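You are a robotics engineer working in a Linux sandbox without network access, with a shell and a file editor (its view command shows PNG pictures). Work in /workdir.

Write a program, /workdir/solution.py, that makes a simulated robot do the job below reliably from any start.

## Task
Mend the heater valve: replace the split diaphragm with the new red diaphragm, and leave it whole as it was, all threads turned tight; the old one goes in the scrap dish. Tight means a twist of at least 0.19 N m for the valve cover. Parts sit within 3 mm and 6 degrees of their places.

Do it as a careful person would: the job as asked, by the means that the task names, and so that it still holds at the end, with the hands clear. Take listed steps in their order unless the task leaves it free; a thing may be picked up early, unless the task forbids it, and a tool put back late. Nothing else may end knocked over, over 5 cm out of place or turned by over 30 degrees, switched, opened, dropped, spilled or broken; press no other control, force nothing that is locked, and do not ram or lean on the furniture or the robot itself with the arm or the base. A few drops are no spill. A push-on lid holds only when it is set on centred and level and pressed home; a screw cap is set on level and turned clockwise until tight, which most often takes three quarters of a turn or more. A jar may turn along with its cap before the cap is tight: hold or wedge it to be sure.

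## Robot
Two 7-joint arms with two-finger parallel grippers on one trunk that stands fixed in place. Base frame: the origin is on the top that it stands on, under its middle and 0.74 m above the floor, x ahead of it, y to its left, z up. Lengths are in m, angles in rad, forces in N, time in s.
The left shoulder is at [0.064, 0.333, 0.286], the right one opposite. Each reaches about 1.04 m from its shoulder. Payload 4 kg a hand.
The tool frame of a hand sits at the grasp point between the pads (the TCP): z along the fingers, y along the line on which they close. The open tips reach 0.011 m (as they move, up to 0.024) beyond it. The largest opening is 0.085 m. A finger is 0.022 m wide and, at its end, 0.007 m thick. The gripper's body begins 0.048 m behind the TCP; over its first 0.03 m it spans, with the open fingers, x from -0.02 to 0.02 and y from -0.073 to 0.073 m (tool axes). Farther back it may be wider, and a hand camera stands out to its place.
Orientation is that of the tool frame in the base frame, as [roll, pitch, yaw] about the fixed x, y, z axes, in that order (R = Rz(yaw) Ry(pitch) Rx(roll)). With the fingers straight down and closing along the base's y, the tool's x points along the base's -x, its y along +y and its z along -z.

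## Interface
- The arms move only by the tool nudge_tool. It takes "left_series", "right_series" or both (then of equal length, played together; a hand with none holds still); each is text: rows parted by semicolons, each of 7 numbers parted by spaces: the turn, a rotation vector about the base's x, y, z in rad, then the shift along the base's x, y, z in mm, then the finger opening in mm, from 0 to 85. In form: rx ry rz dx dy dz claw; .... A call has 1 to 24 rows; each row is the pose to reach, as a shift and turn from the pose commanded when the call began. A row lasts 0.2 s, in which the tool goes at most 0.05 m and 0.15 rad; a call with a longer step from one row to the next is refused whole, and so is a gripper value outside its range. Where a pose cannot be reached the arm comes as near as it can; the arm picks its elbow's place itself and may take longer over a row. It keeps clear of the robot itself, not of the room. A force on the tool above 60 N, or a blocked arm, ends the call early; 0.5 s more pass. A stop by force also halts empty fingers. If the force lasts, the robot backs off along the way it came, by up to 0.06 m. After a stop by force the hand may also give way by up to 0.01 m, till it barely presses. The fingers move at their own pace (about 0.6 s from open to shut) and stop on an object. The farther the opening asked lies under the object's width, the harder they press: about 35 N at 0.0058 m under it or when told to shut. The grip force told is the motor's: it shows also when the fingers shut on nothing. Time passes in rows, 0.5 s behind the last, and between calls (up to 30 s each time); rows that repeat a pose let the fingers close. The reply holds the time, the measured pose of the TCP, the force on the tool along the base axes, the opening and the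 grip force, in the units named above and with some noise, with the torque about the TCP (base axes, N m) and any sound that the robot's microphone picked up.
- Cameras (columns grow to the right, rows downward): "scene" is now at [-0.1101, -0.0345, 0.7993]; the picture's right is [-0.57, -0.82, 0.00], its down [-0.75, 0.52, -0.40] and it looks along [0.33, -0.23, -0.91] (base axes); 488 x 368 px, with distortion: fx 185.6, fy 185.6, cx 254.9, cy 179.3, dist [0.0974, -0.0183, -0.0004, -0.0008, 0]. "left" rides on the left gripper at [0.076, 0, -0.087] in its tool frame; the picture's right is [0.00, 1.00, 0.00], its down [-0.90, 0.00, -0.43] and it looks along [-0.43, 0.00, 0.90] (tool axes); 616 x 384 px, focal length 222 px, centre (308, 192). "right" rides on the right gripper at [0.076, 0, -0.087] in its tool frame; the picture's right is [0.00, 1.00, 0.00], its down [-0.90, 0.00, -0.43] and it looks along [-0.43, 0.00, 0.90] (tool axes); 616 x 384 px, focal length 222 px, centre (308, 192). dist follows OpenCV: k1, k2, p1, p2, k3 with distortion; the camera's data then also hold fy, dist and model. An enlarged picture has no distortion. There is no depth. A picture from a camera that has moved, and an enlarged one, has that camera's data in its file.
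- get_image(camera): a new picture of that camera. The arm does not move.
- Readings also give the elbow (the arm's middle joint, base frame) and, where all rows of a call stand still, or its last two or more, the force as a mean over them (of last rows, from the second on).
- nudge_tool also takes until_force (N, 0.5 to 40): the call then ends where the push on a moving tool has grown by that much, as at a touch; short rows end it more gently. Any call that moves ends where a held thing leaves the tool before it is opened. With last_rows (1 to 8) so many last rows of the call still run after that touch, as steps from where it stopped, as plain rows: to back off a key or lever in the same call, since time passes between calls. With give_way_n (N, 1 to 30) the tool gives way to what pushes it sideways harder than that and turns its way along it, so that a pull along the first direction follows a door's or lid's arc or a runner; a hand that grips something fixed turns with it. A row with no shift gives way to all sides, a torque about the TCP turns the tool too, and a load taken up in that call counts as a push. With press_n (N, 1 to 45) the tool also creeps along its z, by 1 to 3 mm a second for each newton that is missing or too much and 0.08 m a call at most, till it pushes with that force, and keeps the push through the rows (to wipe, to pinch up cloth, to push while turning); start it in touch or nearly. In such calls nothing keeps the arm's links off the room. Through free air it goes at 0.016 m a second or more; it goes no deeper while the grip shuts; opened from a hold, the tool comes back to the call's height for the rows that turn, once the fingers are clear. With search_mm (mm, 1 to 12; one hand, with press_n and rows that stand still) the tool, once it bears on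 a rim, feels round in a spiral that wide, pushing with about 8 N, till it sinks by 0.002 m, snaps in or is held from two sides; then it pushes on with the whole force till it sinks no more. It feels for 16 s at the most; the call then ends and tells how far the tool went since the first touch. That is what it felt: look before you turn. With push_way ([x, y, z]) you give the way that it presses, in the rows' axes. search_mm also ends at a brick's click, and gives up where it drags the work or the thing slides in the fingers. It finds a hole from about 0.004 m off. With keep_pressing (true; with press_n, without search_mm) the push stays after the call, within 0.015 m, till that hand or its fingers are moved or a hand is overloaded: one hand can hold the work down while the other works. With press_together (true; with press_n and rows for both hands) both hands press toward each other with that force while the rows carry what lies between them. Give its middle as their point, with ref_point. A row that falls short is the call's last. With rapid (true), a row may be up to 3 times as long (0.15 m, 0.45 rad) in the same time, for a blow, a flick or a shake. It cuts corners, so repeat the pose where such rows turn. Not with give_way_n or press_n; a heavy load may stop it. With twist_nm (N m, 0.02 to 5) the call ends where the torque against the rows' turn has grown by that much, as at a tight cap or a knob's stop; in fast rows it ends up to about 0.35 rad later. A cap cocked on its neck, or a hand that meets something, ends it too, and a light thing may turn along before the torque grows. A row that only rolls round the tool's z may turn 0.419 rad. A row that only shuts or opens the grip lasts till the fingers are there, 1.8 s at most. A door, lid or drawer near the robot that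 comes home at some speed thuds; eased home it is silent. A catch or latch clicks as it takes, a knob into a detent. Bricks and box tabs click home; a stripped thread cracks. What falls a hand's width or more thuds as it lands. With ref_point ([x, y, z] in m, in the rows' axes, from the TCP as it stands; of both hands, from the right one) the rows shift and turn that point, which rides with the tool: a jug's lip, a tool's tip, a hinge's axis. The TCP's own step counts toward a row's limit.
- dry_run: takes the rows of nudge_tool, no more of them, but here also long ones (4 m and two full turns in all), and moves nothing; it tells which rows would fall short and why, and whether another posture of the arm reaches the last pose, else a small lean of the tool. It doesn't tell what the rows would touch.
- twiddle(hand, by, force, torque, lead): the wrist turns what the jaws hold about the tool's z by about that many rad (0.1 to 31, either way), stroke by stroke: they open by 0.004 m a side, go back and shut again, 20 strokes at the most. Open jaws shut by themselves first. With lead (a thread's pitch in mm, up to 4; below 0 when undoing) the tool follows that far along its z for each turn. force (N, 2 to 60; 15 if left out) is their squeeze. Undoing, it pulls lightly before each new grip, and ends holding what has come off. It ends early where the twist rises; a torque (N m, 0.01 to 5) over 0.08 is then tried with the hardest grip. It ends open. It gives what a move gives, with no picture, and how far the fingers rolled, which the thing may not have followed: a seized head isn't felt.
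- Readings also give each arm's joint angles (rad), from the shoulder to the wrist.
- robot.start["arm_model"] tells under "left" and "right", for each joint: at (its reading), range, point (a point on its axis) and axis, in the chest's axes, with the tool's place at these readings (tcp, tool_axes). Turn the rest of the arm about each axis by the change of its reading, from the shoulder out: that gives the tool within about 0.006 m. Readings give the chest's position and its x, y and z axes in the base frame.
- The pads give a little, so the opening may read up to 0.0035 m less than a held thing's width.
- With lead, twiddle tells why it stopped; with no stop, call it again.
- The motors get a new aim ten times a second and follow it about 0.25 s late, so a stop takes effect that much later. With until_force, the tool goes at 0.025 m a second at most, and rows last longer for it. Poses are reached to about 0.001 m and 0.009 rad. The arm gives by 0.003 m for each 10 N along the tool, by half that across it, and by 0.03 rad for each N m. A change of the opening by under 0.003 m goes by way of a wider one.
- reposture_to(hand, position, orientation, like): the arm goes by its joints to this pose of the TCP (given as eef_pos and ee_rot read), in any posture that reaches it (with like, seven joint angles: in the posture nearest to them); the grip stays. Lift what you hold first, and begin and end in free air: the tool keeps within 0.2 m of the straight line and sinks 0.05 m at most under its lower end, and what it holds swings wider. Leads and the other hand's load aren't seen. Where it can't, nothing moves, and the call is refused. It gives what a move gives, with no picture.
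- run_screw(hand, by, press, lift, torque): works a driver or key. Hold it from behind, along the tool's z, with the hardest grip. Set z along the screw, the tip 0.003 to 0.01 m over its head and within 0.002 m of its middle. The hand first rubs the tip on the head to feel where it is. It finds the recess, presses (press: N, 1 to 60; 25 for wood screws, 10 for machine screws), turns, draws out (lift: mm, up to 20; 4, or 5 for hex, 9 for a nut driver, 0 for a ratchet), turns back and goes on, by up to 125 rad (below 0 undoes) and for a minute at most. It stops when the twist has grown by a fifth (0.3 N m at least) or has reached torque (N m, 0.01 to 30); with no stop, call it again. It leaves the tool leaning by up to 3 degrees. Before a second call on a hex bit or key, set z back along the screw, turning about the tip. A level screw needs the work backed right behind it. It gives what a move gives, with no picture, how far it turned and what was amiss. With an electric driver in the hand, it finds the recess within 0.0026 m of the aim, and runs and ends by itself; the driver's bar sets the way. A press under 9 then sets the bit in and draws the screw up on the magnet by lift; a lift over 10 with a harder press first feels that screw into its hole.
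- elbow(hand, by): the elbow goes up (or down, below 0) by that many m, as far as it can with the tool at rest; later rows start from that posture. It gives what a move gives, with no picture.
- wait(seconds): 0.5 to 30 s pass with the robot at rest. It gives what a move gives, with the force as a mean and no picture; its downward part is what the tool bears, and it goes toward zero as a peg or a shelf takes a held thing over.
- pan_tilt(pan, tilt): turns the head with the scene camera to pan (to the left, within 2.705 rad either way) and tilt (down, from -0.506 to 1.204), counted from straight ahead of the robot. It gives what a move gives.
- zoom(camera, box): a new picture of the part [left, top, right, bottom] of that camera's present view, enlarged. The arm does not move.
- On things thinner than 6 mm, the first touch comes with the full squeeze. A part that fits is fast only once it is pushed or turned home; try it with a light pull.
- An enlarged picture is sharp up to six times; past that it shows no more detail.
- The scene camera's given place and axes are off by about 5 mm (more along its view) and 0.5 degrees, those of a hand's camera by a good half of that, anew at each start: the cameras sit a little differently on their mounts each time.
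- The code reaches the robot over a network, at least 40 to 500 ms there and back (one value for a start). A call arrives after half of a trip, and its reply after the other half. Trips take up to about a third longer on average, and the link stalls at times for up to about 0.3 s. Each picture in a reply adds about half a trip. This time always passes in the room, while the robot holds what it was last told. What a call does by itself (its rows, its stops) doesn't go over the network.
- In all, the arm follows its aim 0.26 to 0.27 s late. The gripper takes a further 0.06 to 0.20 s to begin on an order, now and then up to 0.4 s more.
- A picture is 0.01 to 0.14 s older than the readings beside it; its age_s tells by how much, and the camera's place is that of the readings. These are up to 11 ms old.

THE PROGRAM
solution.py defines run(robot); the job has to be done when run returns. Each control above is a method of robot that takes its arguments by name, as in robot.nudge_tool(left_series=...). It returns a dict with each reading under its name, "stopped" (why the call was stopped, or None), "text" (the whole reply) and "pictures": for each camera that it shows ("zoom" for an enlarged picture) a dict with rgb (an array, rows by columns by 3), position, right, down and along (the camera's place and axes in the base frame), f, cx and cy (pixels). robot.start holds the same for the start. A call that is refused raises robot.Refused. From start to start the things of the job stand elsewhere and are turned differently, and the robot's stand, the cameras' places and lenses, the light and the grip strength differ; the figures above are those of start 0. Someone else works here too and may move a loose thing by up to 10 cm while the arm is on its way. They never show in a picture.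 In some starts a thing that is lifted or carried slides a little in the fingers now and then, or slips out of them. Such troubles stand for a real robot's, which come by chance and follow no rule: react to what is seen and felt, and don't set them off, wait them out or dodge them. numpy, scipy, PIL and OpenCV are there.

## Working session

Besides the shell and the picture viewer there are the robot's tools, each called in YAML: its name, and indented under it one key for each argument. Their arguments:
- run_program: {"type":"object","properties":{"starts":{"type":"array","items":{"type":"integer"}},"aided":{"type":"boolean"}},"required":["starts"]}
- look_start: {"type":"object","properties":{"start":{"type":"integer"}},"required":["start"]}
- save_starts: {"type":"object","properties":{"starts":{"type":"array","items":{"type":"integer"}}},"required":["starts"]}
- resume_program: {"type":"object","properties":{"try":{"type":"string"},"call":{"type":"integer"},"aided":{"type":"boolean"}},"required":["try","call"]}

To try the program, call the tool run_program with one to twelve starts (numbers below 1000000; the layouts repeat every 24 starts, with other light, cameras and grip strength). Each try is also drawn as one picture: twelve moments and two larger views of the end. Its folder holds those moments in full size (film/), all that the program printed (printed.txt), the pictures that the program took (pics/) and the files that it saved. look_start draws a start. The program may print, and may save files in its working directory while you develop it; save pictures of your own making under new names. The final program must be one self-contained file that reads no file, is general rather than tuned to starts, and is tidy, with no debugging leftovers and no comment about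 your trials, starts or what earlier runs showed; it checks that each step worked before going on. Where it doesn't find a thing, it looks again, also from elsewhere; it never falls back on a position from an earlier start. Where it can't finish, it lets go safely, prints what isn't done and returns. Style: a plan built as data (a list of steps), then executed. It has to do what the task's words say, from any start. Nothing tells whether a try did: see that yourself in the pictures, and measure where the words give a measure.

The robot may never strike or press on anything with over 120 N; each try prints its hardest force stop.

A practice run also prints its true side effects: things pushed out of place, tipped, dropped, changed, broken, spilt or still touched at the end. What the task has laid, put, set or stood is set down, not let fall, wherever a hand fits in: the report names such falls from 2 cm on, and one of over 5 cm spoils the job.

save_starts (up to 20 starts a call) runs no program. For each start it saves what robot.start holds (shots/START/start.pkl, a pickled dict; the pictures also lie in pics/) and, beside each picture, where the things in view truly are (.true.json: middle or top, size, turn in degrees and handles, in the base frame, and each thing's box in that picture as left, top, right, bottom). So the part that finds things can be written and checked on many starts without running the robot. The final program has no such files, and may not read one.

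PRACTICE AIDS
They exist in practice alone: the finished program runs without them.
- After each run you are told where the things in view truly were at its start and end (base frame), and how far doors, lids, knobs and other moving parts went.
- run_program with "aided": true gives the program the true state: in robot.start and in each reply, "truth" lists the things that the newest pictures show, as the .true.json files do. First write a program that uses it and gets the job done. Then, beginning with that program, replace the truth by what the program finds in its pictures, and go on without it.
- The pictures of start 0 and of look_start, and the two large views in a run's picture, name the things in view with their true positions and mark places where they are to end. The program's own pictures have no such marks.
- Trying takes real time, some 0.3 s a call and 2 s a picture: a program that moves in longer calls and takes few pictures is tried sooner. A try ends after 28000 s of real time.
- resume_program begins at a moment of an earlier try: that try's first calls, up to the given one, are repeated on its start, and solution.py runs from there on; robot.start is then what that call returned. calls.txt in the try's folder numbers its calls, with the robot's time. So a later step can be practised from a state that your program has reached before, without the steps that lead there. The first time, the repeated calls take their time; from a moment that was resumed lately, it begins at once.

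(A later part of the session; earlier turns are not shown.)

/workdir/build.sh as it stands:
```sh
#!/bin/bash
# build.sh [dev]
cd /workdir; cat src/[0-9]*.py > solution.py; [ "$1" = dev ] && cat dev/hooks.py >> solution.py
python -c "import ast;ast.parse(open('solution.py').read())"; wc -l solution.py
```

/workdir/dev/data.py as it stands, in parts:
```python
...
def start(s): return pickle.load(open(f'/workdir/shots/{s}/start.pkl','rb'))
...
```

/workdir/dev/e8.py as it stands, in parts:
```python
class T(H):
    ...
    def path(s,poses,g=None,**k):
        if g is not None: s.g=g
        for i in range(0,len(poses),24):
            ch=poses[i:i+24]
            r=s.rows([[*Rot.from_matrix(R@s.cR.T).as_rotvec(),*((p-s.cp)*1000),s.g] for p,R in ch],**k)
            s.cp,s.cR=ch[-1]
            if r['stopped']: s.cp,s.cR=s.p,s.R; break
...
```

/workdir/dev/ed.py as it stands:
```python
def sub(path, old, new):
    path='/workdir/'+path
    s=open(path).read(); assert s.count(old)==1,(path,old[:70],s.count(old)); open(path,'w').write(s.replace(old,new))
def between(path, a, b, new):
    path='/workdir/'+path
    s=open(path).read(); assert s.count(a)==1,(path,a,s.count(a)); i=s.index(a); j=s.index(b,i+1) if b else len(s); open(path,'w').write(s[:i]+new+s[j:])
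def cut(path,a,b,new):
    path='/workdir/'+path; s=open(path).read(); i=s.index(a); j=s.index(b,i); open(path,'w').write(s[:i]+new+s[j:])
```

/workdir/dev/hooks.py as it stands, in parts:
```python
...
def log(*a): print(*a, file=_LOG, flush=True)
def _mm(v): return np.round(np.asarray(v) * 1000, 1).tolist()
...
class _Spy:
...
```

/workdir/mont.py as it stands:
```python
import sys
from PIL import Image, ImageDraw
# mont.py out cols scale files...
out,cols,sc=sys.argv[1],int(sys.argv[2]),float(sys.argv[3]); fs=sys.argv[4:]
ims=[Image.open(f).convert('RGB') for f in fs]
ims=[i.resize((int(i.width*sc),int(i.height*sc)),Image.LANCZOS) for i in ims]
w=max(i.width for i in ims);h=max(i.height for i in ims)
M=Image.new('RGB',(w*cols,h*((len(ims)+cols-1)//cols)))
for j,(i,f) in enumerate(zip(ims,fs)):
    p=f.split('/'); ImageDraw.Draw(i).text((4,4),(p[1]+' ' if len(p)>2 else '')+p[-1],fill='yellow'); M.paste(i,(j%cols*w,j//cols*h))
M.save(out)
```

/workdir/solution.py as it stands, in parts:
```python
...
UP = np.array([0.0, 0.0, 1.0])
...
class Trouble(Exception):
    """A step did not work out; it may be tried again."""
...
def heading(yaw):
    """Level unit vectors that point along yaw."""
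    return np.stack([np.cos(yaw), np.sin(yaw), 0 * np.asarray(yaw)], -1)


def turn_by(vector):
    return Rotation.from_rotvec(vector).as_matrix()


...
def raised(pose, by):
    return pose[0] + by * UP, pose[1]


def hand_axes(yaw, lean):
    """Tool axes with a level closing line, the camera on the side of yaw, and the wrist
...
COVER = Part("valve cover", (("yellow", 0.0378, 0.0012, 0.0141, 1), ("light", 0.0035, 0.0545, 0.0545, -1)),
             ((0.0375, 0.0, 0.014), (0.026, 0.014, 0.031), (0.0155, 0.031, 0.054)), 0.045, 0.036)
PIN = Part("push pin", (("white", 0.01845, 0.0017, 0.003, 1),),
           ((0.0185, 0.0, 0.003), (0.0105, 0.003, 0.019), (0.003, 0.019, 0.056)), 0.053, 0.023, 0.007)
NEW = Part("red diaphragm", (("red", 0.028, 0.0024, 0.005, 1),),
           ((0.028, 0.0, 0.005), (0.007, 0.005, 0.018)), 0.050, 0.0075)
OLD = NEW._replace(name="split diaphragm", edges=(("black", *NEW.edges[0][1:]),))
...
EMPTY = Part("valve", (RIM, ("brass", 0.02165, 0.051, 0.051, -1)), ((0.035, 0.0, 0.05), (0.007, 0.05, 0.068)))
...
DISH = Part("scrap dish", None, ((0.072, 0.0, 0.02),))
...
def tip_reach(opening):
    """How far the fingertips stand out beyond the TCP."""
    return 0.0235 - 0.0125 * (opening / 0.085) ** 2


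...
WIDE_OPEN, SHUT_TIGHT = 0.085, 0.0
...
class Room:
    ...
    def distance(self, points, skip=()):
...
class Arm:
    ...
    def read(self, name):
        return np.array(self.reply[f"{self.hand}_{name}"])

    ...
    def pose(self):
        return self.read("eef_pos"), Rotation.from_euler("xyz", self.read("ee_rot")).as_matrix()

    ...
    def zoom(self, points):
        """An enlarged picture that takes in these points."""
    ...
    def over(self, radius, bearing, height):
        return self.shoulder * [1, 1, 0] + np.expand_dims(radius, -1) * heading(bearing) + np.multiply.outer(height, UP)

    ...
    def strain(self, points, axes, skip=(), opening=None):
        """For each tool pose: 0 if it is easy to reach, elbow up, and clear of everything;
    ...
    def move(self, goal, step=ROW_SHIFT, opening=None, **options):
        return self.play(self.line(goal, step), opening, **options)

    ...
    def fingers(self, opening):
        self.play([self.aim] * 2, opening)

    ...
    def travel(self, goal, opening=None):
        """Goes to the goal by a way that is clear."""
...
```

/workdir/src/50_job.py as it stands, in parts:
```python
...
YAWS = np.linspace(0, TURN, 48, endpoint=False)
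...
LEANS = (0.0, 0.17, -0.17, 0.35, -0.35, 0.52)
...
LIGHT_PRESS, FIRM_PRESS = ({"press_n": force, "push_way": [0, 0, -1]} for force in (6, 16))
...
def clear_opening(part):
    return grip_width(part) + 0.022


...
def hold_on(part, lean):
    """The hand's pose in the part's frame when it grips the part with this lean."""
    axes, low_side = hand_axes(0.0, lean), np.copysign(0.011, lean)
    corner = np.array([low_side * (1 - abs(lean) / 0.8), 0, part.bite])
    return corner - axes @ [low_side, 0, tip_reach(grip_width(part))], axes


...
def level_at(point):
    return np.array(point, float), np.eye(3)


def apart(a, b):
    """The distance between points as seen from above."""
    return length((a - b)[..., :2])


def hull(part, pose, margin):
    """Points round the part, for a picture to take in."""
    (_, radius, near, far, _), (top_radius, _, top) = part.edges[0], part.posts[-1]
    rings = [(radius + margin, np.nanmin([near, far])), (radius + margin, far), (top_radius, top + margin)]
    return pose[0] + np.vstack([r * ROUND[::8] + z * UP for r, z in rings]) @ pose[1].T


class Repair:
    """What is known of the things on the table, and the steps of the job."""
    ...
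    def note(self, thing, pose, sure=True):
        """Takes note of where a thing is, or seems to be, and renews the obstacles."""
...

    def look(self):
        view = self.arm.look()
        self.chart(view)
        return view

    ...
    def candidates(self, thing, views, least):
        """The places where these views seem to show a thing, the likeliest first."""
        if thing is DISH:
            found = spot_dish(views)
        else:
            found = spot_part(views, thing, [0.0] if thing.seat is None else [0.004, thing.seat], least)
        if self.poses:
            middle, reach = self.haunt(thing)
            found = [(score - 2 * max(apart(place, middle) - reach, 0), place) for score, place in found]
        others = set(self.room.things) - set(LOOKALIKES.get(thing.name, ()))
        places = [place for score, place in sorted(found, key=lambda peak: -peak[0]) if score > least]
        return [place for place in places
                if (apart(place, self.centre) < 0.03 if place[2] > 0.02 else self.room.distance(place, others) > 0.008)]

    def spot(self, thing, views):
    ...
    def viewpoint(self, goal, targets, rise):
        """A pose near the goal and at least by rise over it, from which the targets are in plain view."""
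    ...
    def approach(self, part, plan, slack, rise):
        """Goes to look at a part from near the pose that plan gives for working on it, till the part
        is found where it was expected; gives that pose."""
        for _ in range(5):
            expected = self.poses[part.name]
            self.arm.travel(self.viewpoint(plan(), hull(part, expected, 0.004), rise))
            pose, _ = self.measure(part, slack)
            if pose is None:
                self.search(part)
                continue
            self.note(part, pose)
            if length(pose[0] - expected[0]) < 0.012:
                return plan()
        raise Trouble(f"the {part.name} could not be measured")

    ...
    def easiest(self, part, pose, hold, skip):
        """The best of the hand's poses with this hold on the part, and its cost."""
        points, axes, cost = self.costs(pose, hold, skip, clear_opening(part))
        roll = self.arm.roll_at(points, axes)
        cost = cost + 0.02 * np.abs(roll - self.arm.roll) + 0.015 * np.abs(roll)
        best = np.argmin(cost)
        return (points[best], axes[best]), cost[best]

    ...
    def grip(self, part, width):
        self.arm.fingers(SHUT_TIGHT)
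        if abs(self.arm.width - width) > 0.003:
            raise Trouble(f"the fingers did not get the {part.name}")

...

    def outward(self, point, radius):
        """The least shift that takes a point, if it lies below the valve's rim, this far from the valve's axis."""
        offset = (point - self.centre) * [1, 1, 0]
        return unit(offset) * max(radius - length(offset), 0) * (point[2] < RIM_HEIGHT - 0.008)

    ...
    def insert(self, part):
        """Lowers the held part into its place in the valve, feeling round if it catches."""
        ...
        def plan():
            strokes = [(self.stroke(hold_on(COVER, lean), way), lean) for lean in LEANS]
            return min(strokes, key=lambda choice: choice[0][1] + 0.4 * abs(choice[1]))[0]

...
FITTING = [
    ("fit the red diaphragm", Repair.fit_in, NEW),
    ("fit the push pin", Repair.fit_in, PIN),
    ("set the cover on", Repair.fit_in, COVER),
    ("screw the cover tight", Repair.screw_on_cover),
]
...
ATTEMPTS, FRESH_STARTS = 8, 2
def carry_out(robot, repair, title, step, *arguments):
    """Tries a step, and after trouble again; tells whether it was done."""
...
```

```bash
cd /workdir && python - <<'E'
import sys; sys.path.insert(0,'dev')
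from ed import sub
sub('src/50_job.py','''        return [place for place in places
                if (apart(place, self.centre) < 0.03 if place[2] > 0.02 else self.room.distance(place, others) > 0.008)]
''','''        return [place for place in places if (apart(place, self.centre) < 0.03 if place[2] > 0.02 else
                                              self.room.distance(place, others) > 0.008 or self.cramped(thing, place))]
''')
sub('src/50_job.py','''    def look(self):
        view = self.arm.look()
''','''    def cramped(self, part, place):
        """Whether the part is the flat new diaphragm, and at this place too near the arm's foot for a grip."""
        return part is NEW and self.arm.bearing(place)[0] < 0.097

    def look(self):
        view = self.arm.look()
''')
sub('src/50_job.py','''        for _ in range(5):
            expected = self.poses[part.name]
            self.arm.travel(self.viewpoint(plan(), hull(part, expected, 0.004), rise))
''','''        for _ in range(5):
            if self.cramped(part, self.poses[part.name][0]):
                self.draw_out(part)
            expected = self.poses[part.name]
            self.arm.travel(self.viewpoint(plan(), hull(part, expected, 0.004), rise))
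''')
sub('src/50_job.py','''    def outward(self, point, radius):
''','''    def draw_out(self, part):
        """Slides a flat part away from the arm's foot, under the tips of the shut fingers."""
        arm, place = self.arm, self.poses[part.name][0] * [1, 1, 0]
        radius, bearing = arm.bearing(place)
        side, lean, spin = (grid.ravel() for grid in np.meshgrid(
            np.linspace(-0.9, 0.9, 7), np.linspace(0.3, 1.0, 8), YAWS[::2]))
        axes, choices = hand_axes(bearing + side, lean) @ turn_by(spin[:, None] * UP), []
        points = arm.over(radius + 0.016, bearing, 0.008) - tip_reach(SHUT_TIGHT) * axes[:, :, 2]
        for end in arm.over(0.115, bearing + np.linspace(-0.6, 0.6, 5), 0.0):
            shifts = np.array([0.03 * UP, *np.linspace(0, end - place, 3)])
            cost = arm.strain(points + shifts[:, None], axes, [part.name], SHUT_TIGHT).max(0) + 0.1 * lean
            cost += self.easiest(part, level_at(end), hold_on(part, LEANS[-1]), [part.name])[1]
            choices.append((cost.min(), (points[np.argmin(cost)], axes[np.argmin(cost)]), end))
        _, goal, end = min(choices, key=lambda choice: choice[0])
        arm.fingers(SHUT_TIGHT)
        arm.travel(raised(goal, 0.03))
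        if not arm.move(raised(goal, -0.012), step=0.002, until_force=3):
            raise Trouble(f"the fingers did not reach the {part.name}")
        arm.move((arm.aim[0] + end - place, arm.aim[1]), step=0.004, **LIGHT_PRESS)
        self.note(part, level_at(end))
        arm.move(raised(arm.aim, 0.05), step=0.01)
        arm.fingers(clear_opening(part))

    def outward(self, point, radius):
''')
E
cat > dev/res440.py <<'E'

# ---- practice only: go on from the moment at which the red diaphragm lies at the arm's foot
import pickle as _pk
def run(robot):
    now = robot.start
    spy = _Spy(robot); spy.start = _pk.load(open('/workdir/shots/440/start.pkl', 'rb'))
    J = Repair(spy); J.arm = a = J.arms[0]
    for x in J.arms: x.reply = now; x.aim = x.pose
    a.opening = a.width
    J.room.leaflet = (np.array([0.347809, 0.205901, 0.]), np.array([[-0.01, 0.99995, 0], [-0.99995, -0.01, 0], [0, 0, 1.]]))
    J.fitted = []
    J.note(EMPTY, level_at([0.279, 0.282, 0]))
    for p, x in ((DISH, [0.125, 0.087, 0]), (COVER, [0.212, 0.472, 0.008]), (PIN, [0.271, 0.13, 0]), (OLD, [0.126, 0.085, 0.004]), (NEW, [0.165, 0.333, 0])): J.note(p, level_at(x))
    global ATTEMPTS; ATTEMPTS = 3
    carry_out(spy, J, *FITTING[0])
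E
./build.sh dev; cat dev/res440.py >> solution.py; awk 'length>120' src/*
```

```text
1935 solution.py
```

resume_program:
  try: "049_start440"
  call: 162
  aided: true

```text
start 440: the program ran to its end; ended at 567 s after 120 calls; force stops 0; side effects: none; picture: runs/051_start440/film.png
truly, at the start (base frame, m): heater valve middle [0.279, 0.282, 0.028], turned -90.0 degrees; red diaphragm middle [0.165, 0.333, 0.009], turned 32.0 degrees; push pin middle [0.279, 0.282, 0.081], turned -90.0 degrees; valve cover middle [0.279, 0.282, 0.072], turned -90.0 degrees; scrap top [0.125, 0.087, 0.004], turned -87.0 degrees; heater valve leaflet middle [0.446, 0.206, 0.133], turned -91.0 degrees; repair mat middle [0.188, 0.507, 0.004], turned -99.0 degrees; scrap dish middle [0.125, 0.087, 0.01], turned -87.0 degrees
truly, at the end (base frame, m): heater valve middle [0.279, 0.282, 0.028], turned -90.0 degrees; red diaphragm middle [0.104, 0.316, 0.009], turned 23.0 degrees; push pin middle [0.271, 0.13, 0.028], turned -143.0 degrees; valve cover middle [0.212, 0.472, 0.035], turned 180.0 degrees; split diaphragm middle [0.126, 0.085, 0.013], turned -180.0 degrees; scrap top [0.125, 0.087, 0.004], turned -87.0 degrees; scrap dish middle [0.125, 0.087, 0.01], turned -87.0 degrees; repair mat middle [0.188, 0.507, 0.004], turned -99.0 degrees; heater valve leaflet middle [0.446, 0.206, 0.133], turned -91.0 degrees
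fit the red diaphragm: the fingers did not reach the red diaphragm
fit the red diaphragm: the red diaphragm could not be measured
fit the red diaphragm: the fingers did not reach the red diaphragm
```

```bash
cd /workdir && cut -c1-300 runs/051_start440/log.txt | head -70; cd runs/051_start440; ls pics | grep png | head -30 | tr '\n' ' '
```

```text
== fit the red diaphragm
  1 nudge l x2  t312.8 p[171.3, 334.7, 74.2] y23 l29.6 F[0.5, 0.2, -0.6] M[0.02, -0.01, -0.02]  w0.085 g0.0 q[0.1, 0.5, 0.5, 2.5, -0.4, 0.8, 0.3] 
  2 zoom left
    fit red diaphragm  q0.00 at[165.0, 333.0, 0.0] tilt0.0 err[61.0, 18.0, 0.0] T0 
    spot red diaphragm -> [122.0, 322.0, 4.0] 0.1s
    fit red diaphragm  q1.00 at[105.6, 316.3, 1.6] tilt1.3 err[1.6, 1.3, 1.6] T0 
  3 nudge l x2  t315.0 p[171.1, 334.6, 74.1] y22 l29.6 F[-0.7, -0.2, -1.0] M[-0.01, 0.04, 0.0]  w0.0 g16.0 q[0.1, 0.5, 0.5, 2.5, -0.4, 0.8, 0.3] 
  4 nudge l x24  t320.4 p[161.1, 292.2, 92.9] y-141 l-9.5 F[-0.5, 0.7, 0.7] M[-0.02, 0.03, 0.01]  w0.0 g16.9 q[0.4, 0.5, -0.2, 2.4, 0.2, 0.9, 1.7] 
  5 nudge l x4  t321.8 p[134.2, 298.7, 56.1] y-158 l-14.6 F[-0.7, 0.5, -0.1] M[0.04, -0.07, -0.04]  w0.0 g15.8 q[0.6, 0.7, -0.2, 2.4, 0.3, 0.7, 1.6] 
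  6 nudge l x1  t322.7 p[134.3, 298.6, 56.3] y-158 l-14.6 F[0.7, -0.9, -0.2] M[-0.02, 0.02, 0.03]  w0.0 g16.0 q[0.6, 0.7, -0.2, 2.4, 0.3, 0.7, 1.6] 
  7 nudge l x21 {'until_force': 3} t324.3 p[134.0, 298.8, 49.8] y-158 l-14.6 F[1.0, 0.1, -0.3] M[0.0, -0.02, 0.03]  w0.0 g16.0 q[0.6, 0.7, -0.2, 2.4, 0.3, 0.7, 1.6] 
!! Trouble('the fingers did not reach the red diaphragm') ['fit_in', 'pick_up', 'approach', 'draw_out']
  8 nudge l x2  t325.7 p[136.0, 297.7, 49.0] y-158 l-14.9 F[2.3, -0.5, -1.4] M[-0.05, -0.04, -0.05]  w0.0539 g0.1 q[0.6, 0.7, -0.2, 2.4, 0.3, 0.7, 1.6] 
  9 nudge l x16  t326.7 p[136.7, 296.1, 55.1] y-158 l-14.9 F[1.5, -1.1, 0.5] M[0.03, 0.04, 0.04]  w0.0544 g0.1 q[0.6, 0.7, -0.2, 2.4, 0.3, 0.7, 1.6] STOP stopped in row 3 (left hand): the arm was blocked (arm near the robot's body); the commanded pose is now the measured one
== fit the red diaphragm
  10 nudge l x17  t330.8 p[109.7, 197.9, 181.5] y-88 l28.6 F[-0.2, 0.3, -0.5] M[0.0, 0.0, -0.03]  w0.0852 g0.1 q[1.3, 0.2, -0.1, 2.2, 0.1, 1.2, 0.1] 
  11 nudge l x1  t331.6 p[108.6, 193.6, 181.2] y-88 l28.6 F[0.1, -0.3, 0.4] M[0.01, 0.02, 0.01]  w0.0852 g0.1 q[1.3, 0.2, -0.1, 2.2, 0.1, 1.2, 0.1] 
  12 get_image left
  13 nudge l x13  t335.1 p[224.9, 309.2, 181.0] y-2 l28.6 F[-0.2, 1.3, -0.1] M[0.0, 0.02, 0.01]  w0.0852 g0.0 q[0.5, 0.3, 0.5, 2.2, -0.1, 1.2, 0.2] 
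  14 nudge l x1  t335.9 p[226.6, 311.6, 180.7] y-3 l28.4 F[-0.2, -1.1, 0.3] M[0.0, -0.03, 0.0]  w0.0852 g0.0 q[0.5, 0.3, 0.5, 2.2, -0.1, 1.2, 0.1] 
  15 get_image left
  16 nudge l x13  t339.5 p[119.4, 437.0, 181.3] y83 l28.8 F[-0.4, -0.9, -0.1] M[0.01, -0.01, -0.02]  w0.0852 g0.1 q[-0.4, 0.3, 1.1, 2.3, -0.2, 1.2, 0.2] 
  17 get_image left
    solid red diaphragm s0.83 at[101.6, 314.7, 2.6] axis[0.12 0.02 0.99] tilt7 mid[102.6, 314.9, 11.6] T[0.104, 0.315, 0.009] 0 0s
  18 nudge l x16  t344.1 p[144.1, 311.8, 113.2] y-6 l28.6 F[0.2, -0.6, -0.1] M[-0.04, 0.0, -0.02]  w0.0852 g0.0 q[0.5, 0.4, 0.5, 2.5, -0.2, 0.8, 0.2] 
  19 zoom left
  20 nudge l x5  t346.0 p[142.9, 302.1, 113.2] y-20 l28.7 F[-1.2, -0.4, -0.7] M[-0.02, 0.02, -0.04]  w0.0852 g0.1 q[0.7, 0.3, 0.4, 2.5, -0.1, 0.8, 0.2] 
  21 nudge l x1  t346.8 p[142.3, 300.0, 113.9] y-20 l28.8 F[0.3, -0.8, 0.5] M[0.03, -0.04, -0.03]  w0.0852 g0.2 q[0.7, 0.3, 0.4, 2.5, -0.1, 0.8, 0.2] 
  22 zoom left
  23 nudge l x5  t348.7 p[130.2, 283.1, 114.2] y-49 l28.6 F[-0.1, 0.1, 0.8] M[0.02, -0.02, -0.01]  w0.0852 g0.1 q[1.0, 0.3, 0.3, 2.5, -0.0, 0.8, 0.2] 
  24 zoom left
    solid red diaphragm s0.89 at[104.0, 315.2, 1.2] axis[-0.04  0.04  1.  ] tilt3 mid[103.7, 315.6, 10.2] T[0.104, 0.315, 0.009] 0 0s
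  25 nudge l x2  t351.1 p[130.6, 283.0, 113.5] y-48 l28.7 F[0.5, -0.4, 0.9] M[-0.02, -0.04, 0.02]  w0.0 g15.6 q[1.0, 0.3, 0.3, 2.5, -0.0, 0.8, 0.2] 
  26 nudge l x19  t355.6 p[134.1, 300.3, 58.9] y-158 l-20.4 F[-0.4, 1.2, -0.8] M[0.01, 0.01, 0.0]  w0.0 g15.9 q[0.5, 0.6, -0.1, 2.5, 0.1, 0.6, 2.0] 
  27 nudge l x1  t356.4 p[134.3, 300.1, 58.9] y-159 l-20.3 F[0.3, 0.1, 0.0] M[0.02, 0.0, 0.0]  w0.0 g15.8 q[0.5, 0.6, -0.1, 2.5, 0.1, 0.6, 2.0] 
  28 nudge l x21 {'until_force': 3} t362.7 p[133.0, 299.6, 29.8] y-159 l-20.3 F[0.2, 0.1, 0.6] M[-0.03, -0.01, -0.01]  w0.0 g16.0 q[0.9, 0.8, 0.6, 2.5, -0.5, 0.6, 2.8] STOP stopped in row 17 (left hand): the force on the tool changed by as much as was asked; the commanded pose now lies on the row's 
  29 nudge l x21 {'press_n': 6, 'push_way': [0, 0, -1]} t367.5 p[157.5, 223.7, 24.9] y-159 l-20.5 F[-1.0, 3.0, 5.4] M[0.13, 0.02, 0.03]  w0.0 g15.1 q[1.1, 0.8, 0.5, 2.3, -0.5, 0.8, 2.6] 
  30 nudge l x5  t369.2 p[158.5, 222.3, 73.5] y-159 l-20.3 F[0.0, -0.9, 0.3] M[0.02, 0.03, 0.0]  w0.0 g15.8 q[1.2, 0.7, 0.6, 2.3, -0.4, 0.9, 2.5] 
  31 nudge l x2  t370.6 p[158.3, 222.4, 73.4] y-159 l-20.3 F[0.1, 0.1, -0.6] M[-0.01, -0.02, -0.02]  w0.0361 g0.1 q[1.2, 0.7, 0.6, 2.3, -0.4, 0.9, 2.5] 
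  32 nudge l x12  t375.7 p[130.2, 233.1, 74.0] y-90 l29.8 F[0.3, 0.5, 0.3] M[0.01, -0.01, 0.02]  w0.0361 g0.2 q[1.3, 0.5, 0.1, 2.5, 0.2, 0.7, 0.1] 
  33 zoom left
    fit red diaphragm  q0.00 at[129.6, 238.2, 0.0] tilt0.0 err[26.6, -77.8, 0.0] T0 
    spot red diaphragm -> None 0.1s
  34 get_image left
    spot red diaphragm -> [106.0, 310.0, 4.0] 0.1s
  35 nudge l x2  t378.0 p[130.2, 233.0, 73.9] y-90 l29.9 F[-1.1, -0.3, 0.3] M[0.01, -0.02, -0.02]  w0.0003 g15.9 q[1.3, 0.5, 0.1, 2.5, 0.2, 0.7, 0.1] 
  36 nudge l x15  t381.6 p[129.6, 288.7, 59.4] y176 l-26.4 F[0.3, 0.1, -0.3] M[0.02, -0.01, -0.01]  w0.0003 g15.9 q[0.6, 0.7, -0.4, 2.4, 0.4, 0.8, 1.7] 
  37 nudge l x1  t382.4 p[129.6, 290.0, 58.2] y175 l-27.2 F[0.3, 0.7, 0.1] M[0.0, -0.02, -0.01]  w0.0003 g16.0 q[0.6, 0.7, -0.4, 2.4, 0.4, 0.8, 1.7] 
  38 nudge l x21 {'until_force': 3} t386.6 p[129.7, 290.4, 27.0] y175 l-27.2 F[0.8, -0.1, 1.7] M[0.02, 0.01, -0.02]  w0.0003 g16.2 q[0.6, 0.9, -0.3, 2.4, 0.5, 0.7, 1.7] STOP stopped in row 18 (left hand): the force on the tool changed by as much as was asked; the commanded pose now lies on the row's
  39 nudge l x18 {'press_n': 6, 'push_way': [0, 0, -1]} t390.8 p[170.0, 236.8, 24.2] y175 l-27.3 F[-1.8, 3.0, 5.6] M[0.12, 0.04, 0.02]  w0.0003 g15.6 q[0.6, 0.9, -0.4, 2.2, 0.4, 0.9, 1.7] 
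  40 nudge l x5  t392.5 p[171.2, 233.9, 72.1] y175 l-26.8 F[0.1, -0.2, -0.3] M[-0.01, 0.01, 0.02]  w0.0003 g15.9 q[0.6, 0.7, -0.4, 2.2, 0.4, 1.0, 1.8] 
  41 nudge l x2  t393.9 p[171.2, 233.9, 72.0] y175 l-26.8 F[-0.2, -0.3, 0.4] M[-0.03, -0.02, -0.03]  w0.0361 g0.1 q[0.6, 0.7, -0.4, 2.2, 0.4, 1.0, 1.8] 
  42 nudge l x16  t397.8 p[149.5, 248.5, 72.5] y-75 l30.1 F[0.4, 0.7, 0.0] M[0.0, -0.01, 0.01]  w0.0361 g0.1 q[1.2, 0.5, 0.1, 2.4, 0.1, 0.7, 0.2] 
  43 zoom left
    fit red diaphragm  q0.00 at[147.4, 254.9, 0.0] tilt0.0 err[44.4, -61.1, 0.0] T0 
    spot red diaphragm -> None 0.1s
  44 get_image left
    spot red diaphragm -> [106.0, 310.0, 4.0] 0.1s
  45 nudge l x2  t399.9 p[149.6, 248.4, 72.7] y-75 l29.8 F[1.0, -0.3, -0.4] M[0.01, -0.02, 0.02]  w0.0 g16.2 q[1.1, 0.5, 0.1, 2.4, 0.1, 0.7, 0.2] 
  46 nudge l x17  t403.9 p[128.6, 288.3, 58.2] y176 l-26.1 F[-0.2, 0.6, 0.8] M[-0.02, 0.0, 0.02]  w0.0 g16.7 q[0.6, 0.7, -0.4, 2.4, 0.4, 0.8, 1.7] 
  47 nudge l x1  t404.8 p[128.9, 288.0, 58.2] y176 l-26.0 F[-0.5, -0.3, 0.3] M[-0.02, 0.02, -0.03]  w0.0 g15.8 q[0.6, 0.7, -0.4, 2.4, 0.4, 0.8, 1.7] 
  48 nudge l x21 {'until_force': 3} t408.9 p[129.7, 289.5, 27.1] y176 l-26.1 F[-0.4, -0.9, 0.9] M[0.04, -0.03, 0.01]  w0.0 g16.2 q[0.6, 0.8, -0.3, 2.4, 0.5, 0.7, 1.7] STOP stopped in row 18 (left hand): the force on the tool changed by as much as was asked; the commanded pose now lies on the row's l
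  49 nudge l x18 {'press_n': 6, 'push_way': [0, 0, -1]} t413.1 p[169.9, 236.1, 24.2] y176 l-26.6 F[-1.7, 3.3, 5.7] M[0.12, 0.01, 0.0]  w0.0 g16.1 q[0.6, 0.9, -0.4, 2.2, 0.4, 0.9, 1.7] 
  50 nudge l x5  t414.8 p[170.9, 234.4, 71.9] y176 l-26.1 F[0.3, -0.2, 0.0] M[-0.01, 0.01, 0.04]  w0.0 g16.6 q[0.5, 0.7, -0.5, 2.2, 0.4, 1.0, 1.8] 
  51 nudge l x2  t416.2 p[171.0, 234.4, 71.9] y176 l-26.3 F[0.2, -0.8, -1.0] M[0.01, 0.01, -0.01]  w0.0361 g0.1 q[0.5, 0.7, -0.5, 2.2, 0.4, 1.0, 1.8] 
  52 nudge l x16  t420.2 p[149.2, 249.9, 74.1] y-75 l29.5 F[0.3, -0.6, -0.6] M[0.03, 0.0, -0.01]  w0.0361 g0.0 q[1.1, 0.5, 0.1, 2.5, 0.1, 0.7, 0.2] 
  53 zoom left
    fit red diaphragm  q0.00 at[147.4, 254.9, 0.0] tilt0.0 err[44.4, -61.1, 0.0] T0 
    spot red diaphragm -> None 0.1s
  54 get_image left
197_left.png 199_zoom.png 210_left.png 213_left.png 216_left.png 218_zoom.png 221_zoom.png 223_zoom.png 233_zoom.png 234_left.png 244_zoom.png 245_left.png 255_zoom.png 256_left.png 266_zoom.png 267_left.png 276_zoom.png 277_left.png 289_zoom.png 290_left.png 300_zoom.png 301_left.png 311_zoom.png 312_left.png 322_zoom.png 323_left.png 
```

```bash
cd /workdir && cat > dev/exp440.py <<'E'

def _exp(J, a, spy):
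    place = np.array([0.104, 0.315, 0]); radius, bearing = a.bearing(place)
    J.note(NEW, level_at(place))
    a.fingers(0.0)
    for off, side, lean, spin, force in ((0.012, -0.6, 0.75, 1.83, 3), (0.012, -0.6, 0.75, 1.57, 8), (0.008, -0.3, 0.75, 1.57, 3)):
        t = np.array(_T[NEW.name]['centre']) * [1, 1, 0] if NEW.name in _T else place
        radius, bearing = a.bearing(t)
        axes = hand_axes(bearing + side, lean) @ turn_by(spin * UP)
        goal = a.over(radius + off, bearing, 0.008) - tip_reach(0) * axes[:, 2], axes
        log('== TRY', off, side, lean, spin, force, t, a.strain(*goal, [NEW.name]))
        try: a.travel(raised(goal, 0.025))
        except Trouble as e: log(e)
        a.move(raised(goal, -0.012), step=0.001, until_force=3)
        log('tip', _mm(a.pose[0] + tip_reach(0) * a.pose[1][:, 2]))
        a.zoom(hull(NEW, level_at(t), 0.02))
        for k in range(2):
            a.move((a.aim[0] + 0.01 * heading(bearing), a.aim[1]), step=0.002, press_n=force, push_way=[0, 0, -1])
            a.zoom(hull(NEW, level_at(t), 0.02)); log('tip', _mm(a.pose[0] + tip_reach(0) * a.pose[1][:, 2]), _T[NEW.name]['centre'])
        a.move(raised(a.aim, 0.03), step=0.01)
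_co2 = carry_out
def carry_out(spy, J, *k): _exp(J, J.arm, spy)
E
./build.sh dev; cat dev/res440.py dev/exp440.py >> solution.py
```

```text
1935 solution.py
```

resume_program:
  try: "049_start440"
  call: 162
  aided: true

```text
start 440: the program ran to its end; ended at 354 s after 31 calls; force stops 0; side effects: none; picture: runs/052_start440/film.png
truly, at the start (base frame, m): heater valve middle [0.279, 0.282, 0.028], turned -90.0 degrees; red diaphragm middle [0.165, 0.333, 0.009], turned 32.0 degrees; push pin middle [0.279, 0.282, 0.081], turned -90.0 degrees; valve cover middle [0.279, 0.282, 0.072], turned -90.0 degrees; scrap top [0.125, 0.087, 0.004], turned -87.0 degrees; heater valve leaflet middle [0.446, 0.206, 0.133], turned -91.0 degrees; repair mat middle [0.188, 0.507, 0.004], turned -99.0 degrees; scrap dish middle [0.125, 0.087, 0.01], turned -87.0 degrees
truly, at the end (base frame, m): heater valve middle [0.279, 0.282, 0.028], turned -90.0 degrees; red diaphragm middle [0.104, 0.315, 0.009], turned 28.0 degrees; push pin middle [0.271, 0.13, 0.028], turned -143.0 degrees; valve cover middle [0.212, 0.472, 0.035], turned 180.0 degrees; split diaphragm middle [0.126, 0.085, 0.013], turned -180.0 degrees; scrap top [0.125, 0.087, 0.004], turned -87.0 degrees; scrap dish middle [0.125, 0.087, 0.01], turned -87.0 degrees; repair mat middle [0.188, 0.507, 0.004], turned -99.0 degrees; heater valve leaflet middle [0.446, 0.206, 0.133], turned -91.0 degrees
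```

```bash
cd /workdir && r=$(ls -d runs/*_start440 | tail -1); cut -c1-250 $r/log.txt; python mont.py /tmp/m.png 3 0.75 $(ls $r/pics/*zoom.png | tail -9)
```

```text
  1 nudge l x2  t313.3 p[180.1, 336.3, 74.3] y15 l29.7 F[-0.2, -0.3, 0.2] M[0.01, 0.02, 0.03]  w0.0001 g16.1 q[0.2, 0.6, 0.5, 2.4, -0.3, 0.8, 0.3] 
== TRY 0.012 -0.6 0.75 1.83 3 [0.104 0.315 0.   ] 0.9638287065543855
  2 nudge l x24  t318.8 p[150.9, 290.0, 98.6] y-147 l-11.9 F[0.1, -0.5, -0.1] M[-0.01, -0.03, 0.01]  w0.0001 g16.1 q[0.5, 0.6, -0.2, 2.4, 0.2, 0.9, 1.7] 
  3 nudge l x4  t320.2 p[132.6, 294.8, 51.4] y-158 l-15.5 F[-0.8, -0.3, -0.5] M[-0.01, 0.02, -0.02]  w0.0001 g16.4 q[0.6, 0.8, -0.2, 2.4, 0.3, 0.7, 1.6] 
  4 nudge l x1  t321.0 p[132.9, 294.8, 51.5] y-158 l-15.5 F[-0.4, 0.1, 0.1] M[-0.06, 0.01, -0.01]  w0.0001 g16.2 q[0.6, 0.8, -0.2, 2.4, 0.3, 0.7, 1.6] 
the arm did not get there (None)
  5 nudge l x24 {'until_force': 3} t322.2 p[132.9, 294.8, 51.5] y-158 l-15.5 F[-0.9, -0.2, 0.7] M[-0.01, 0.02, -0.02]  w0.0001 g16.2 q[0.6, 0.8, -0.2, 2.4, 0.3, 0.7, 1.6] 
  6 nudge l x16 {'until_force': 3} t323.6 p[132.5, 294.9, 51.4] y-159 l-15.5 F[0.5, 0.7, -0.9] M[-0.01, -0.02, 0.02]  w0.0001 g16.6 q[0.6, 0.8, -0.2, 2.4, 0.3, 0.7, 1.6] 
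tip [122.6, 307.0, 33.8]
  7 zoom left
  8 nudge l x5 {'press_n': 3, 'push_way': [0, 0, -1]} t325.4 p[141.9, 291.9, 47.2] y-159 l-15.6 F[0.0, -1.1, 0.7] M[0.01, -0.02, -0.03]  w0.0001 g16.2 q[0.6, 0.8, -0.2, 2.4, 0.3, 0.8, 1.6] 
  9 zoom left
tip [132.0, 304.0, 29.7] [0.104, 0.315, 0.009]
  10 nudge l x6 {'press_n': 3, 'push_way': [0, 0, -1]} t327.4 p[151.3, 289.2, 41.4] y-159 l-15.6 F[0.4, 0.7, 0.4] M[0.02, 0.01, 0.01]  w0.0001 g16.6 q[0.6, 0.8, -0.2, 2.3, 0.3, 0.8, 1.6] 
  11 zoom left
tip [141.4, 301.3, 23.9] [0.104, 0.315, 0.009]
  12 nudge l x3  t328.7 p[151.3, 289.1, 71.7] y-159 l-15.5 F[-0.3, 0.7, -0.4] M[0.04, 0.0, -0.01]  w0.0001 g16.4 q[0.6, 0.7, -0.2, 2.3, 0.3, 0.9, 1.6] 
== TRY 0.012 -0.6 0.75 1.57 8 [0.104 0.315 0.   ] 1.6477462106440222
  13 nudge l x6  t330.6 p[131.0, 294.5, 50.5] y-144 l-1.1 F[0.8, 0.2, -0.4] M[-0.01, 0.01, 0.0]  w0.0001 g16.1 q[0.7, 0.8, -0.2, 2.4, 0.3, 0.8, 1.4] 
  14 nudge l x1  t331.4 p[131.2, 294.6, 50.7] y-144 l-1.3 F[0.3, 0.4, 0.6] M[0.01, -0.01, 0.01]  w0.0001 g15.8 q[0.7, 0.8, -0.2, 2.4, 0.3, 0.8, 1.4] 
the arm did not get there (None)
  15 nudge l x24 {'until_force': 3} t336.9 p[129.2, 302.6, 48.4] y-144 l-1.4 F[7.4, 7.9, 1.8] M[0.2, -0.16, -0.34]  w0.0001 g16.1 q[1.0, 0.8, 0.3, 2.4, -0.1, 0.7, 1.9] STOP stopped in row 6 (left hand): the arm was blocked (hand on the robot's body);
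tip [119.2, 315.8, 31.7]
  16 zoom left
  17 nudge l x6 {'press_n': 8, 'push_way': [0, 0, -1]} t338.9 p[137.4, 297.3, 37.5] y-144 l-2.1 F[0.0, 0.0, 0.2] M[0.01, -0.03, 0.0]  w0.0001 g16.4 q[1.0, 0.8, 0.3, 2.4, -0.1, 0.7, 1.9] 
  18 zoom left
tip [127.2, 310.2, 20.7] [0.104, 0.315, 0.009]
  19 nudge l x6 {'press_n': 8, 'push_way': [0, 0, -1]} t340.9 p[147.3, 293.8, 23.5] y-144 l-2.1 F[-0.6, 0.4, 1.4] M[-0.03, 0.02, -0.01]  w0.0001 g16.1 q[0.9, 0.9, 0.2, 2.3, -0.1, 0.7, 1.9] 
  20 zoom left
tip [137.1, 306.8, 6.8] [0.104, 0.315, 0.009]
  21 nudge l x3  t342.3 p[147.3, 294.6, 52.8] y-144 l-2.1 F[-0.4, -0.2, -0.4] M[0.02, 0.0, 0.03]  w0.0001 g15.8 q[0.9, 0.8, 0.3, 2.3, -0.0, 0.8, 1.9] 
== TRY 0.008 -0.3 0.75 1.57 3 [0.104 0.315 0.   ] 1.9321816851822562
  22 nudge l x8  t344.6 p[131.7, 298.2, 52.7] y-127 l-0.4 F[-0.1, -1.1, -0.5] M[-0.03, -0.02, 0.02]  w0.0001 g15.7 q[0.8, 0.8, 0.3, 2.4, -0.2, 0.8, 1.9] 
  23 nudge l x1  t345.4 p[131.7, 298.1, 52.8] y-127 l-0.5 F[0.0, 0.5, 0.2] M[0.0, 0.02, -0.02]  w0.0001 g16.2 q[0.8, 0.8, 0.3, 2.4, -0.2, 0.8, 1.9] 
the arm did not get there (None)
  24 nudge l x24 {'until_force': 3} t347.6 p[131.1, 298.5, 48.9] y-127 l-0.5 F[-0.6, -0.2, -0.1] M[-0.03, 0.01, 0.0]  w0.0001 g16.5 q[0.8, 0.8, 0.3, 2.4, -0.2, 0.7, 1.9] 
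  25 nudge l x17 {'until_force': 3} t348.8 p[131.0, 298.5, 48.9] y-127 l-0.5 F[-0.3, -0.1, 0.6] M[-0.01, 0.0, 0.0]  w0.0001 g16.3 q[0.8, 0.8, 0.3, 2.4, -0.2, 0.7, 1.9] 
tip [118.1, 307.9, 31.6]
  26 zoom left
  27 nudge l x6 {'press_n': 3, 'push_way': [0, 0, -1]} t350.8 p[140.6, 295.2, 43.2] y-127 l-0.5 F[-0.2, 0.1, 0.5] M[-0.02, 0.04, 0.01]  w0.0001 g16.4 q[0.8, 0.8, 0.3, 2.4, -0.2, 0.8, 1.9] 
  28 zoom left
tip [127.7, 304.6, 26.0] [0.104, 0.315, 0.009]
  29 nudge l x6 {'press_n': 3, 'push_way': [0, 0, -1]} t352.7 p[150.3, 292.2, 37.6] y-127 l-0.5 F[-0.2, 0.3, -0.1] M[0.01, -0.02, -0.02]  w0.0001 g15.9 q[0.8, 0.8, 0.3, 2.3, -0.2, 0.8, 1.9] 
  30 zoom left
tip [137.4, 301.6, 20.4] [0.104, 0.315, 0.009]
  31 nudge l x3  t354.1 p[150.5, 292.3, 68.6] y-127 l-0.5 F[0.7, 0.1, -0.1] M[0.02, 0.04, -0.01]  w0.0001 g16.2 q[0.8, 0.7, 0.3, 2.3, -0.1, 0.9, 1.9] 
```

View /tmp/m.png

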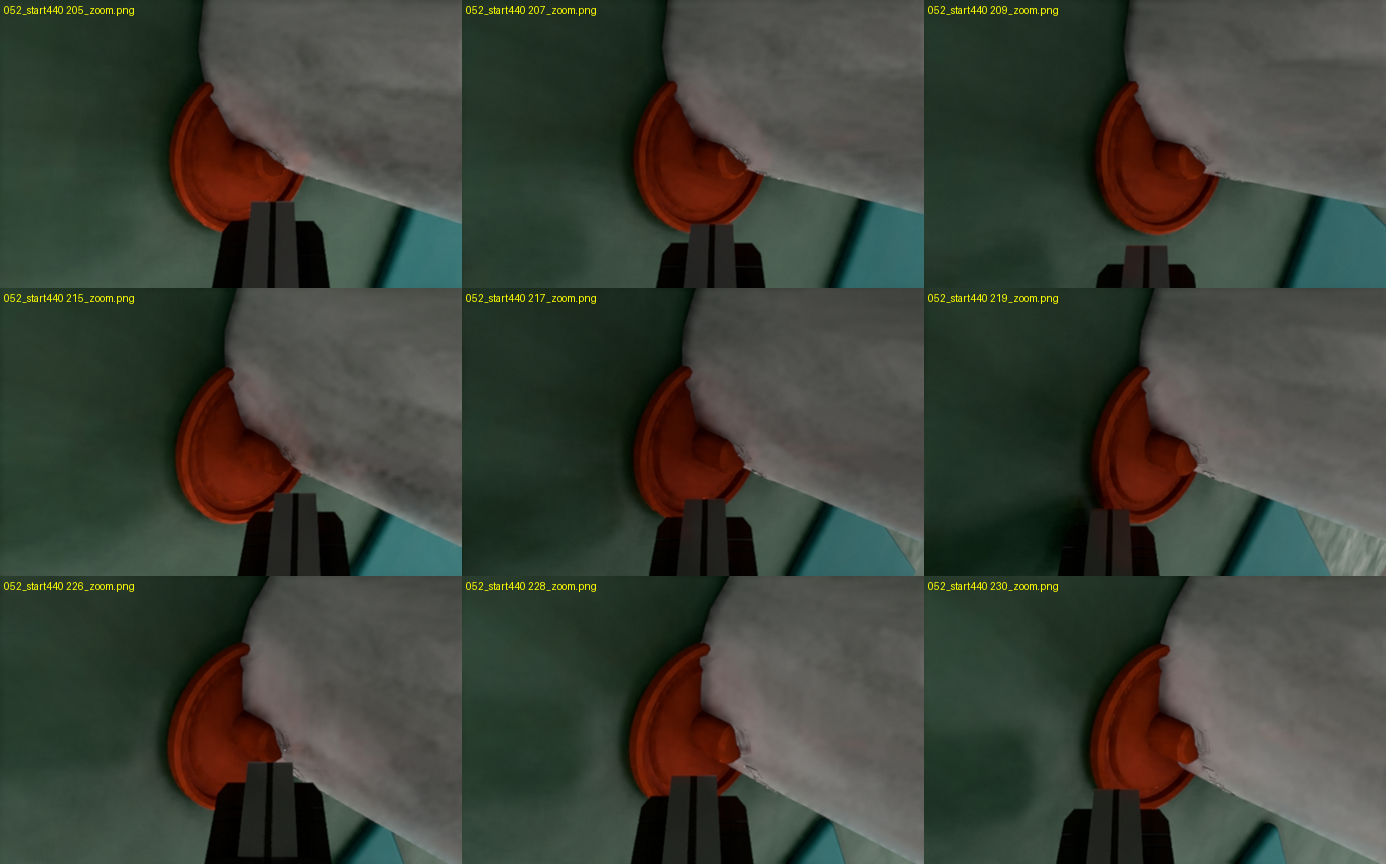

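```bash
cd /workdir && python - <<'E'
import re
t=open('dev/exp440.py').read()
t=t.replace("((0.012, -0.6, 0.75, 1.83, 3), (0.012, -0.6, 0.75, 1.57, 8), (0.008, -0.3, 0.75, 1.57, 3))","((0.0185, -0.3, 0.7, 1.83, 3), (0.0185, -0.3, 0.7, 1.83, 8), (0.0175, -0.3, 0.8, 1.83, 2))")
open('dev/exp440.py','w').write(t)
E
./build.sh dev; cat dev/res440.py dev/exp440.py >> solution.py
```

```text
1935 solution.py
```

resume_program:
  try: "049_start440"
  call: 162
  aided: true

```text
start 440: the program ran to its end; ended at 357 s after 28 calls; force stops 0; side effects: none; picture: runs/053_start440/film.png
truly, at the start (base frame, m): heater valve middle [0.279, 0.282, 0.028], turned -90.0 degrees; red diaphragm middle [0.165, 0.333, 0.009], turned 32.0 degrees; push pin middle [0.279, 0.282, 0.081], turned -90.0 degrees; valve cover middle [0.279, 0.282, 0.072], turned -90.0 degrees; scrap top [0.125, 0.087, 0.004], turned -87.0 degrees; heater valve leaflet middle [0.446, 0.206, 0.133], turned -91.0 degrees; repair mat middle [0.188, 0.507, 0.004], turned -99.0 degrees; scrap dish middle [0.125, 0.087, 0.01], turned -87.0 degrees
truly, at the end (base frame, m): heater valve middle [0.279, 0.282, 0.028], turned -90.0 degrees; red diaphragm middle [0.104, 0.315, 0.009], turned 30.0 degrees; push pin middle [0.271, 0.13, 0.028], turned -143.0 degrees; valve cover middle [0.212, 0.472, 0.035], turned 180.0 degrees; split diaphragm middle [0.126, 0.085, 0.013], turned -180.0 degrees; scrap top [0.125, 0.087, 0.004], turned -87.0 degrees; scrap dish middle [0.125, 0.087, 0.01], turned -87.0 degrees; repair mat middle [0.188, 0.507, 0.004], turned -99.0 degrees; heater valve leaflet middle [0.446, 0.206, 0.133], turned -91.0 degrees
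```

```bash
cd /workdir && r=$(ls -d runs/*_start440 | tail -1); cut -c1-250 $r/log.txt; python mont.py /tmp/m.png 3 0.75 $(ls $r/pics/*zoom.png | tail -9)
```

```text
  1 nudge l x2  t313.3 p[180.1, 336.3, 74.3] y15 l29.7 F[-0.2, -0.3, 0.2] M[0.01, 0.02, 0.03]  w0.0001 g16.1 q[0.2, 0.6, 0.5, 2.4, -0.3, 0.8, 0.3] 
== TRY 0.0185 -0.3 0.7 1.83 3 [0.104 0.315 0.   ] 1.1039232829304806
  2 nudge l x24  t318.8 p[143.1, 297.1, 61.0] y-140 l-13.4 F[0.4, -0.6, -0.1] M[-0.01, -0.02, 0.02]  w0.0001 g16.1 q[0.4, 0.7, -0.2, 2.4, 0.2, 0.8, 1.7] 
  3 nudge l x1  t319.6 p[134.8, 299.4, 51.1] y-145 l-15.4 F[-0.7, -0.3, -0.5] M[-0.01, 0.03, -0.02]  w0.0001 g16.4 q[0.4, 0.7, -0.2, 2.4, 0.2, 0.7, 1.7] 
  4 nudge l x24 {'until_force': 3} t325.0 p[134.5, 300.8, 28.1] y-145 l-15.4 F[-0.8, 0.1, 1.0] M[-0.05, 0.02, -0.01]  w0.0001 g16.2 q[0.4, 0.8, -0.1, 2.4, 0.2, 0.6, 1.6] 
  5 nudge l x13 {'until_force': 3} t326.2 p[134.5, 300.8, 27.8] y-145 l-15.4 F[-0.5, 0.5, 1.4] M[0.03, -0.02, 0.01]  w0.0001 g16.5 q[0.4, 0.8, -0.1, 2.4, 0.2, 0.6, 1.6] STOP stopped in row 3 (left hand): the force on the tool changed by as much as wa
tip [122.2, 309.6, 9.8]
  6 zoom left
  7 nudge l x6 {'press_n': 3, 'push_way': [0, 0, -1]} t328.2 p[144.1, 297.3, 25.5] y-145 l-15.4 F[0.2, 0.0, -0.8] M[-0.02, -0.01, 0.02]  w0.0001 g16.1 q[0.4, 0.8, -0.1, 2.4, 0.2, 0.7, 1.6] 
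  8 zoom left
tip [131.8, 306.1, 7.5] [0.104, 0.315, 0.009]
  9 nudge l x6 {'press_n': 3, 'push_way': [0, 0, -1]} t330.1 p[152.4, 295.0, 22.6] y-145 l-15.5 F[-1.4, -0.1, 3.2] M[0.06, 0.03, 0.03]  w0.0001 g15.8 q[0.4, 0.8, -0.1, 2.4, 0.2, 0.7, 1.7] 
  10 zoom left
tip [140.1, 303.9, 4.7] [0.104, 0.315, 0.009]
  11 nudge l x3  t331.5 p[153.3, 294.1, 51.7] y-145 l-15.4 F[-0.8, 0.3, -0.4] M[-0.03, -0.03, 0.02]  w0.0001 g16.2 q[0.4, 0.7, -0.2, 2.4, 0.2, 0.8, 1.7] 
== TRY 0.0185 -0.3 0.7 1.83 8 [0.104 0.315 0.   ] 1.1039232829304806
  12 nudge l x2  t332.6 p[134.2, 300.0, 52.1] y-145 l-15.5 F[0.4, -1.3, 0.2] M[0.02, 0.02, -0.01]  w0.0001 g16.3 q[0.4, 0.7, -0.2, 2.4, 0.2, 0.7, 1.6] 
  13 nudge l x24 {'until_force': 3} t338.0 p[134.5, 299.2, 27.8] y-145 l-15.4 F[0.0, -0.2, 1.1] M[0.0, 0.0, 0.01]  w0.0001 g16.3 q[0.4, 0.8, -0.2, 2.4, 0.2, 0.6, 1.6] 
  14 nudge l x13 {'until_force': 3} t339.3 p[134.5, 299.3, 27.7] y-145 l-15.4 F[-0.6, 0.6, 1.4] M[0.01, 0.02, 0.0]  w0.0001 g15.9 q[0.4, 0.8, -0.2, 2.4, 0.2, 0.6, 1.6] STOP stopped in row 4 (left hand): the force on the tool changed by as much as was
tip [122.3, 308.2, 9.7]
  15 zoom left
  16 nudge l x6 {'press_n': 8, 'push_way': [0, 0, -1]} t341.2 p[141.4, 297.4, 25.8] y-146 l-15.9 F[-2.6, 1.1, 5.4] M[0.09, 0.14, -0.02]  w0.0001 g15.9 q[0.4, 0.8, -0.2, 2.4, 0.2, 0.7, 1.6] 
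  17 zoom left
tip [129.0, 306.4, 8.0] [0.113, 0.312, 0.022]
  18 nudge l x6 {'press_n': 8, 'push_way': [0, 0, -1]} t343.2 p[150.5, 294.4, 22.7] y-145 l-15.8 F[-3.8, 1.9, 8.0] M[0.17, 0.12, 0.02]  w0.0001 g16.1 q[0.4, 0.8, -0.2, 2.4, 0.2, 0.7, 1.6] 
  19 zoom left
tip [138.1, 303.5, 4.9] [0.104, 0.314, 0.009]
  20 nudge l x3  t344.6 p[152.6, 292.8, 50.3] y-145 l-15.4 F[-0.2, 0.5, 0.0] M[0.02, -0.01, -0.01]  w0.0001 g16.5 q[0.4, 0.7, -0.2, 2.4, 0.2, 0.8, 1.7] 
== TRY 0.0175 -0.3 0.8 1.83 2 [0.104 0.314 0.   ] 1.238231705475548
  21 nudge l x3  t345.9 p[134.9, 298.5, 48.5] y-148 l-20.3 F[0.4, 0.1, 0.6] M[-0.04, -0.02, -0.02]  w0.0001 g16.4 q[0.4, 0.8, -0.2, 2.3, 0.2, 0.8, 1.6] 
  22 nudge l x24 {'until_force': 3} t351.6 p[133.6, 297.5, 27.1] y-148 l-20.2 F[0.1, -1.0, 1.3] M[0.0, -0.02, 0.02]  w0.0001 g15.7 q[0.4, 0.9, -0.2, 2.3, 0.2, 0.8, 1.6] STOP stopped in row 24 (left hand): the force on the tool changed by as much as w
tip [120.2, 307.6, 10.7]
  23 zoom left
  24 nudge l x6 {'press_n': 2, 'push_way': [0, 0, -1]} t353.5 p[142.9, 294.5, 25.6] y-148 l-20.2 F[0.0, 0.5, 0.4] M[-0.02, -0.04, 0.01]  w0.0001 g16.3 q[0.4, 0.9, -0.2, 2.3, 0.2, 0.8, 1.6] 
  25 zoom left
tip [129.5, 304.6, 9.2] [0.104, 0.315, 0.009]
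  26 nudge l x6 {'press_n': 2, 'push_way': [0, 0, -1]} t355.5 p[152.2, 290.9, 22.0] y-148 l-20.2 F[0.7, 0.5, -0.3] M[0.0, 0.02, -0.01]  w0.0001 g16.3 q[0.4, 0.9, -0.2, 2.3, 0.2, 0.8, 1.6] 
  27 zoom left
tip [138.8, 301.0, 5.6] [0.104, 0.315, 0.009]
  28 nudge l x3  t356.8 p[151.3, 290.2, 52.7] y-148 l-20.2 F[0.9, 0.2, 0.2] M[0.02, -0.02, -0.04]  w0.0001 g16.5 q[0.4, 0.8, -0.2, 2.3, 0.2, 0.9, 1.6] 
```

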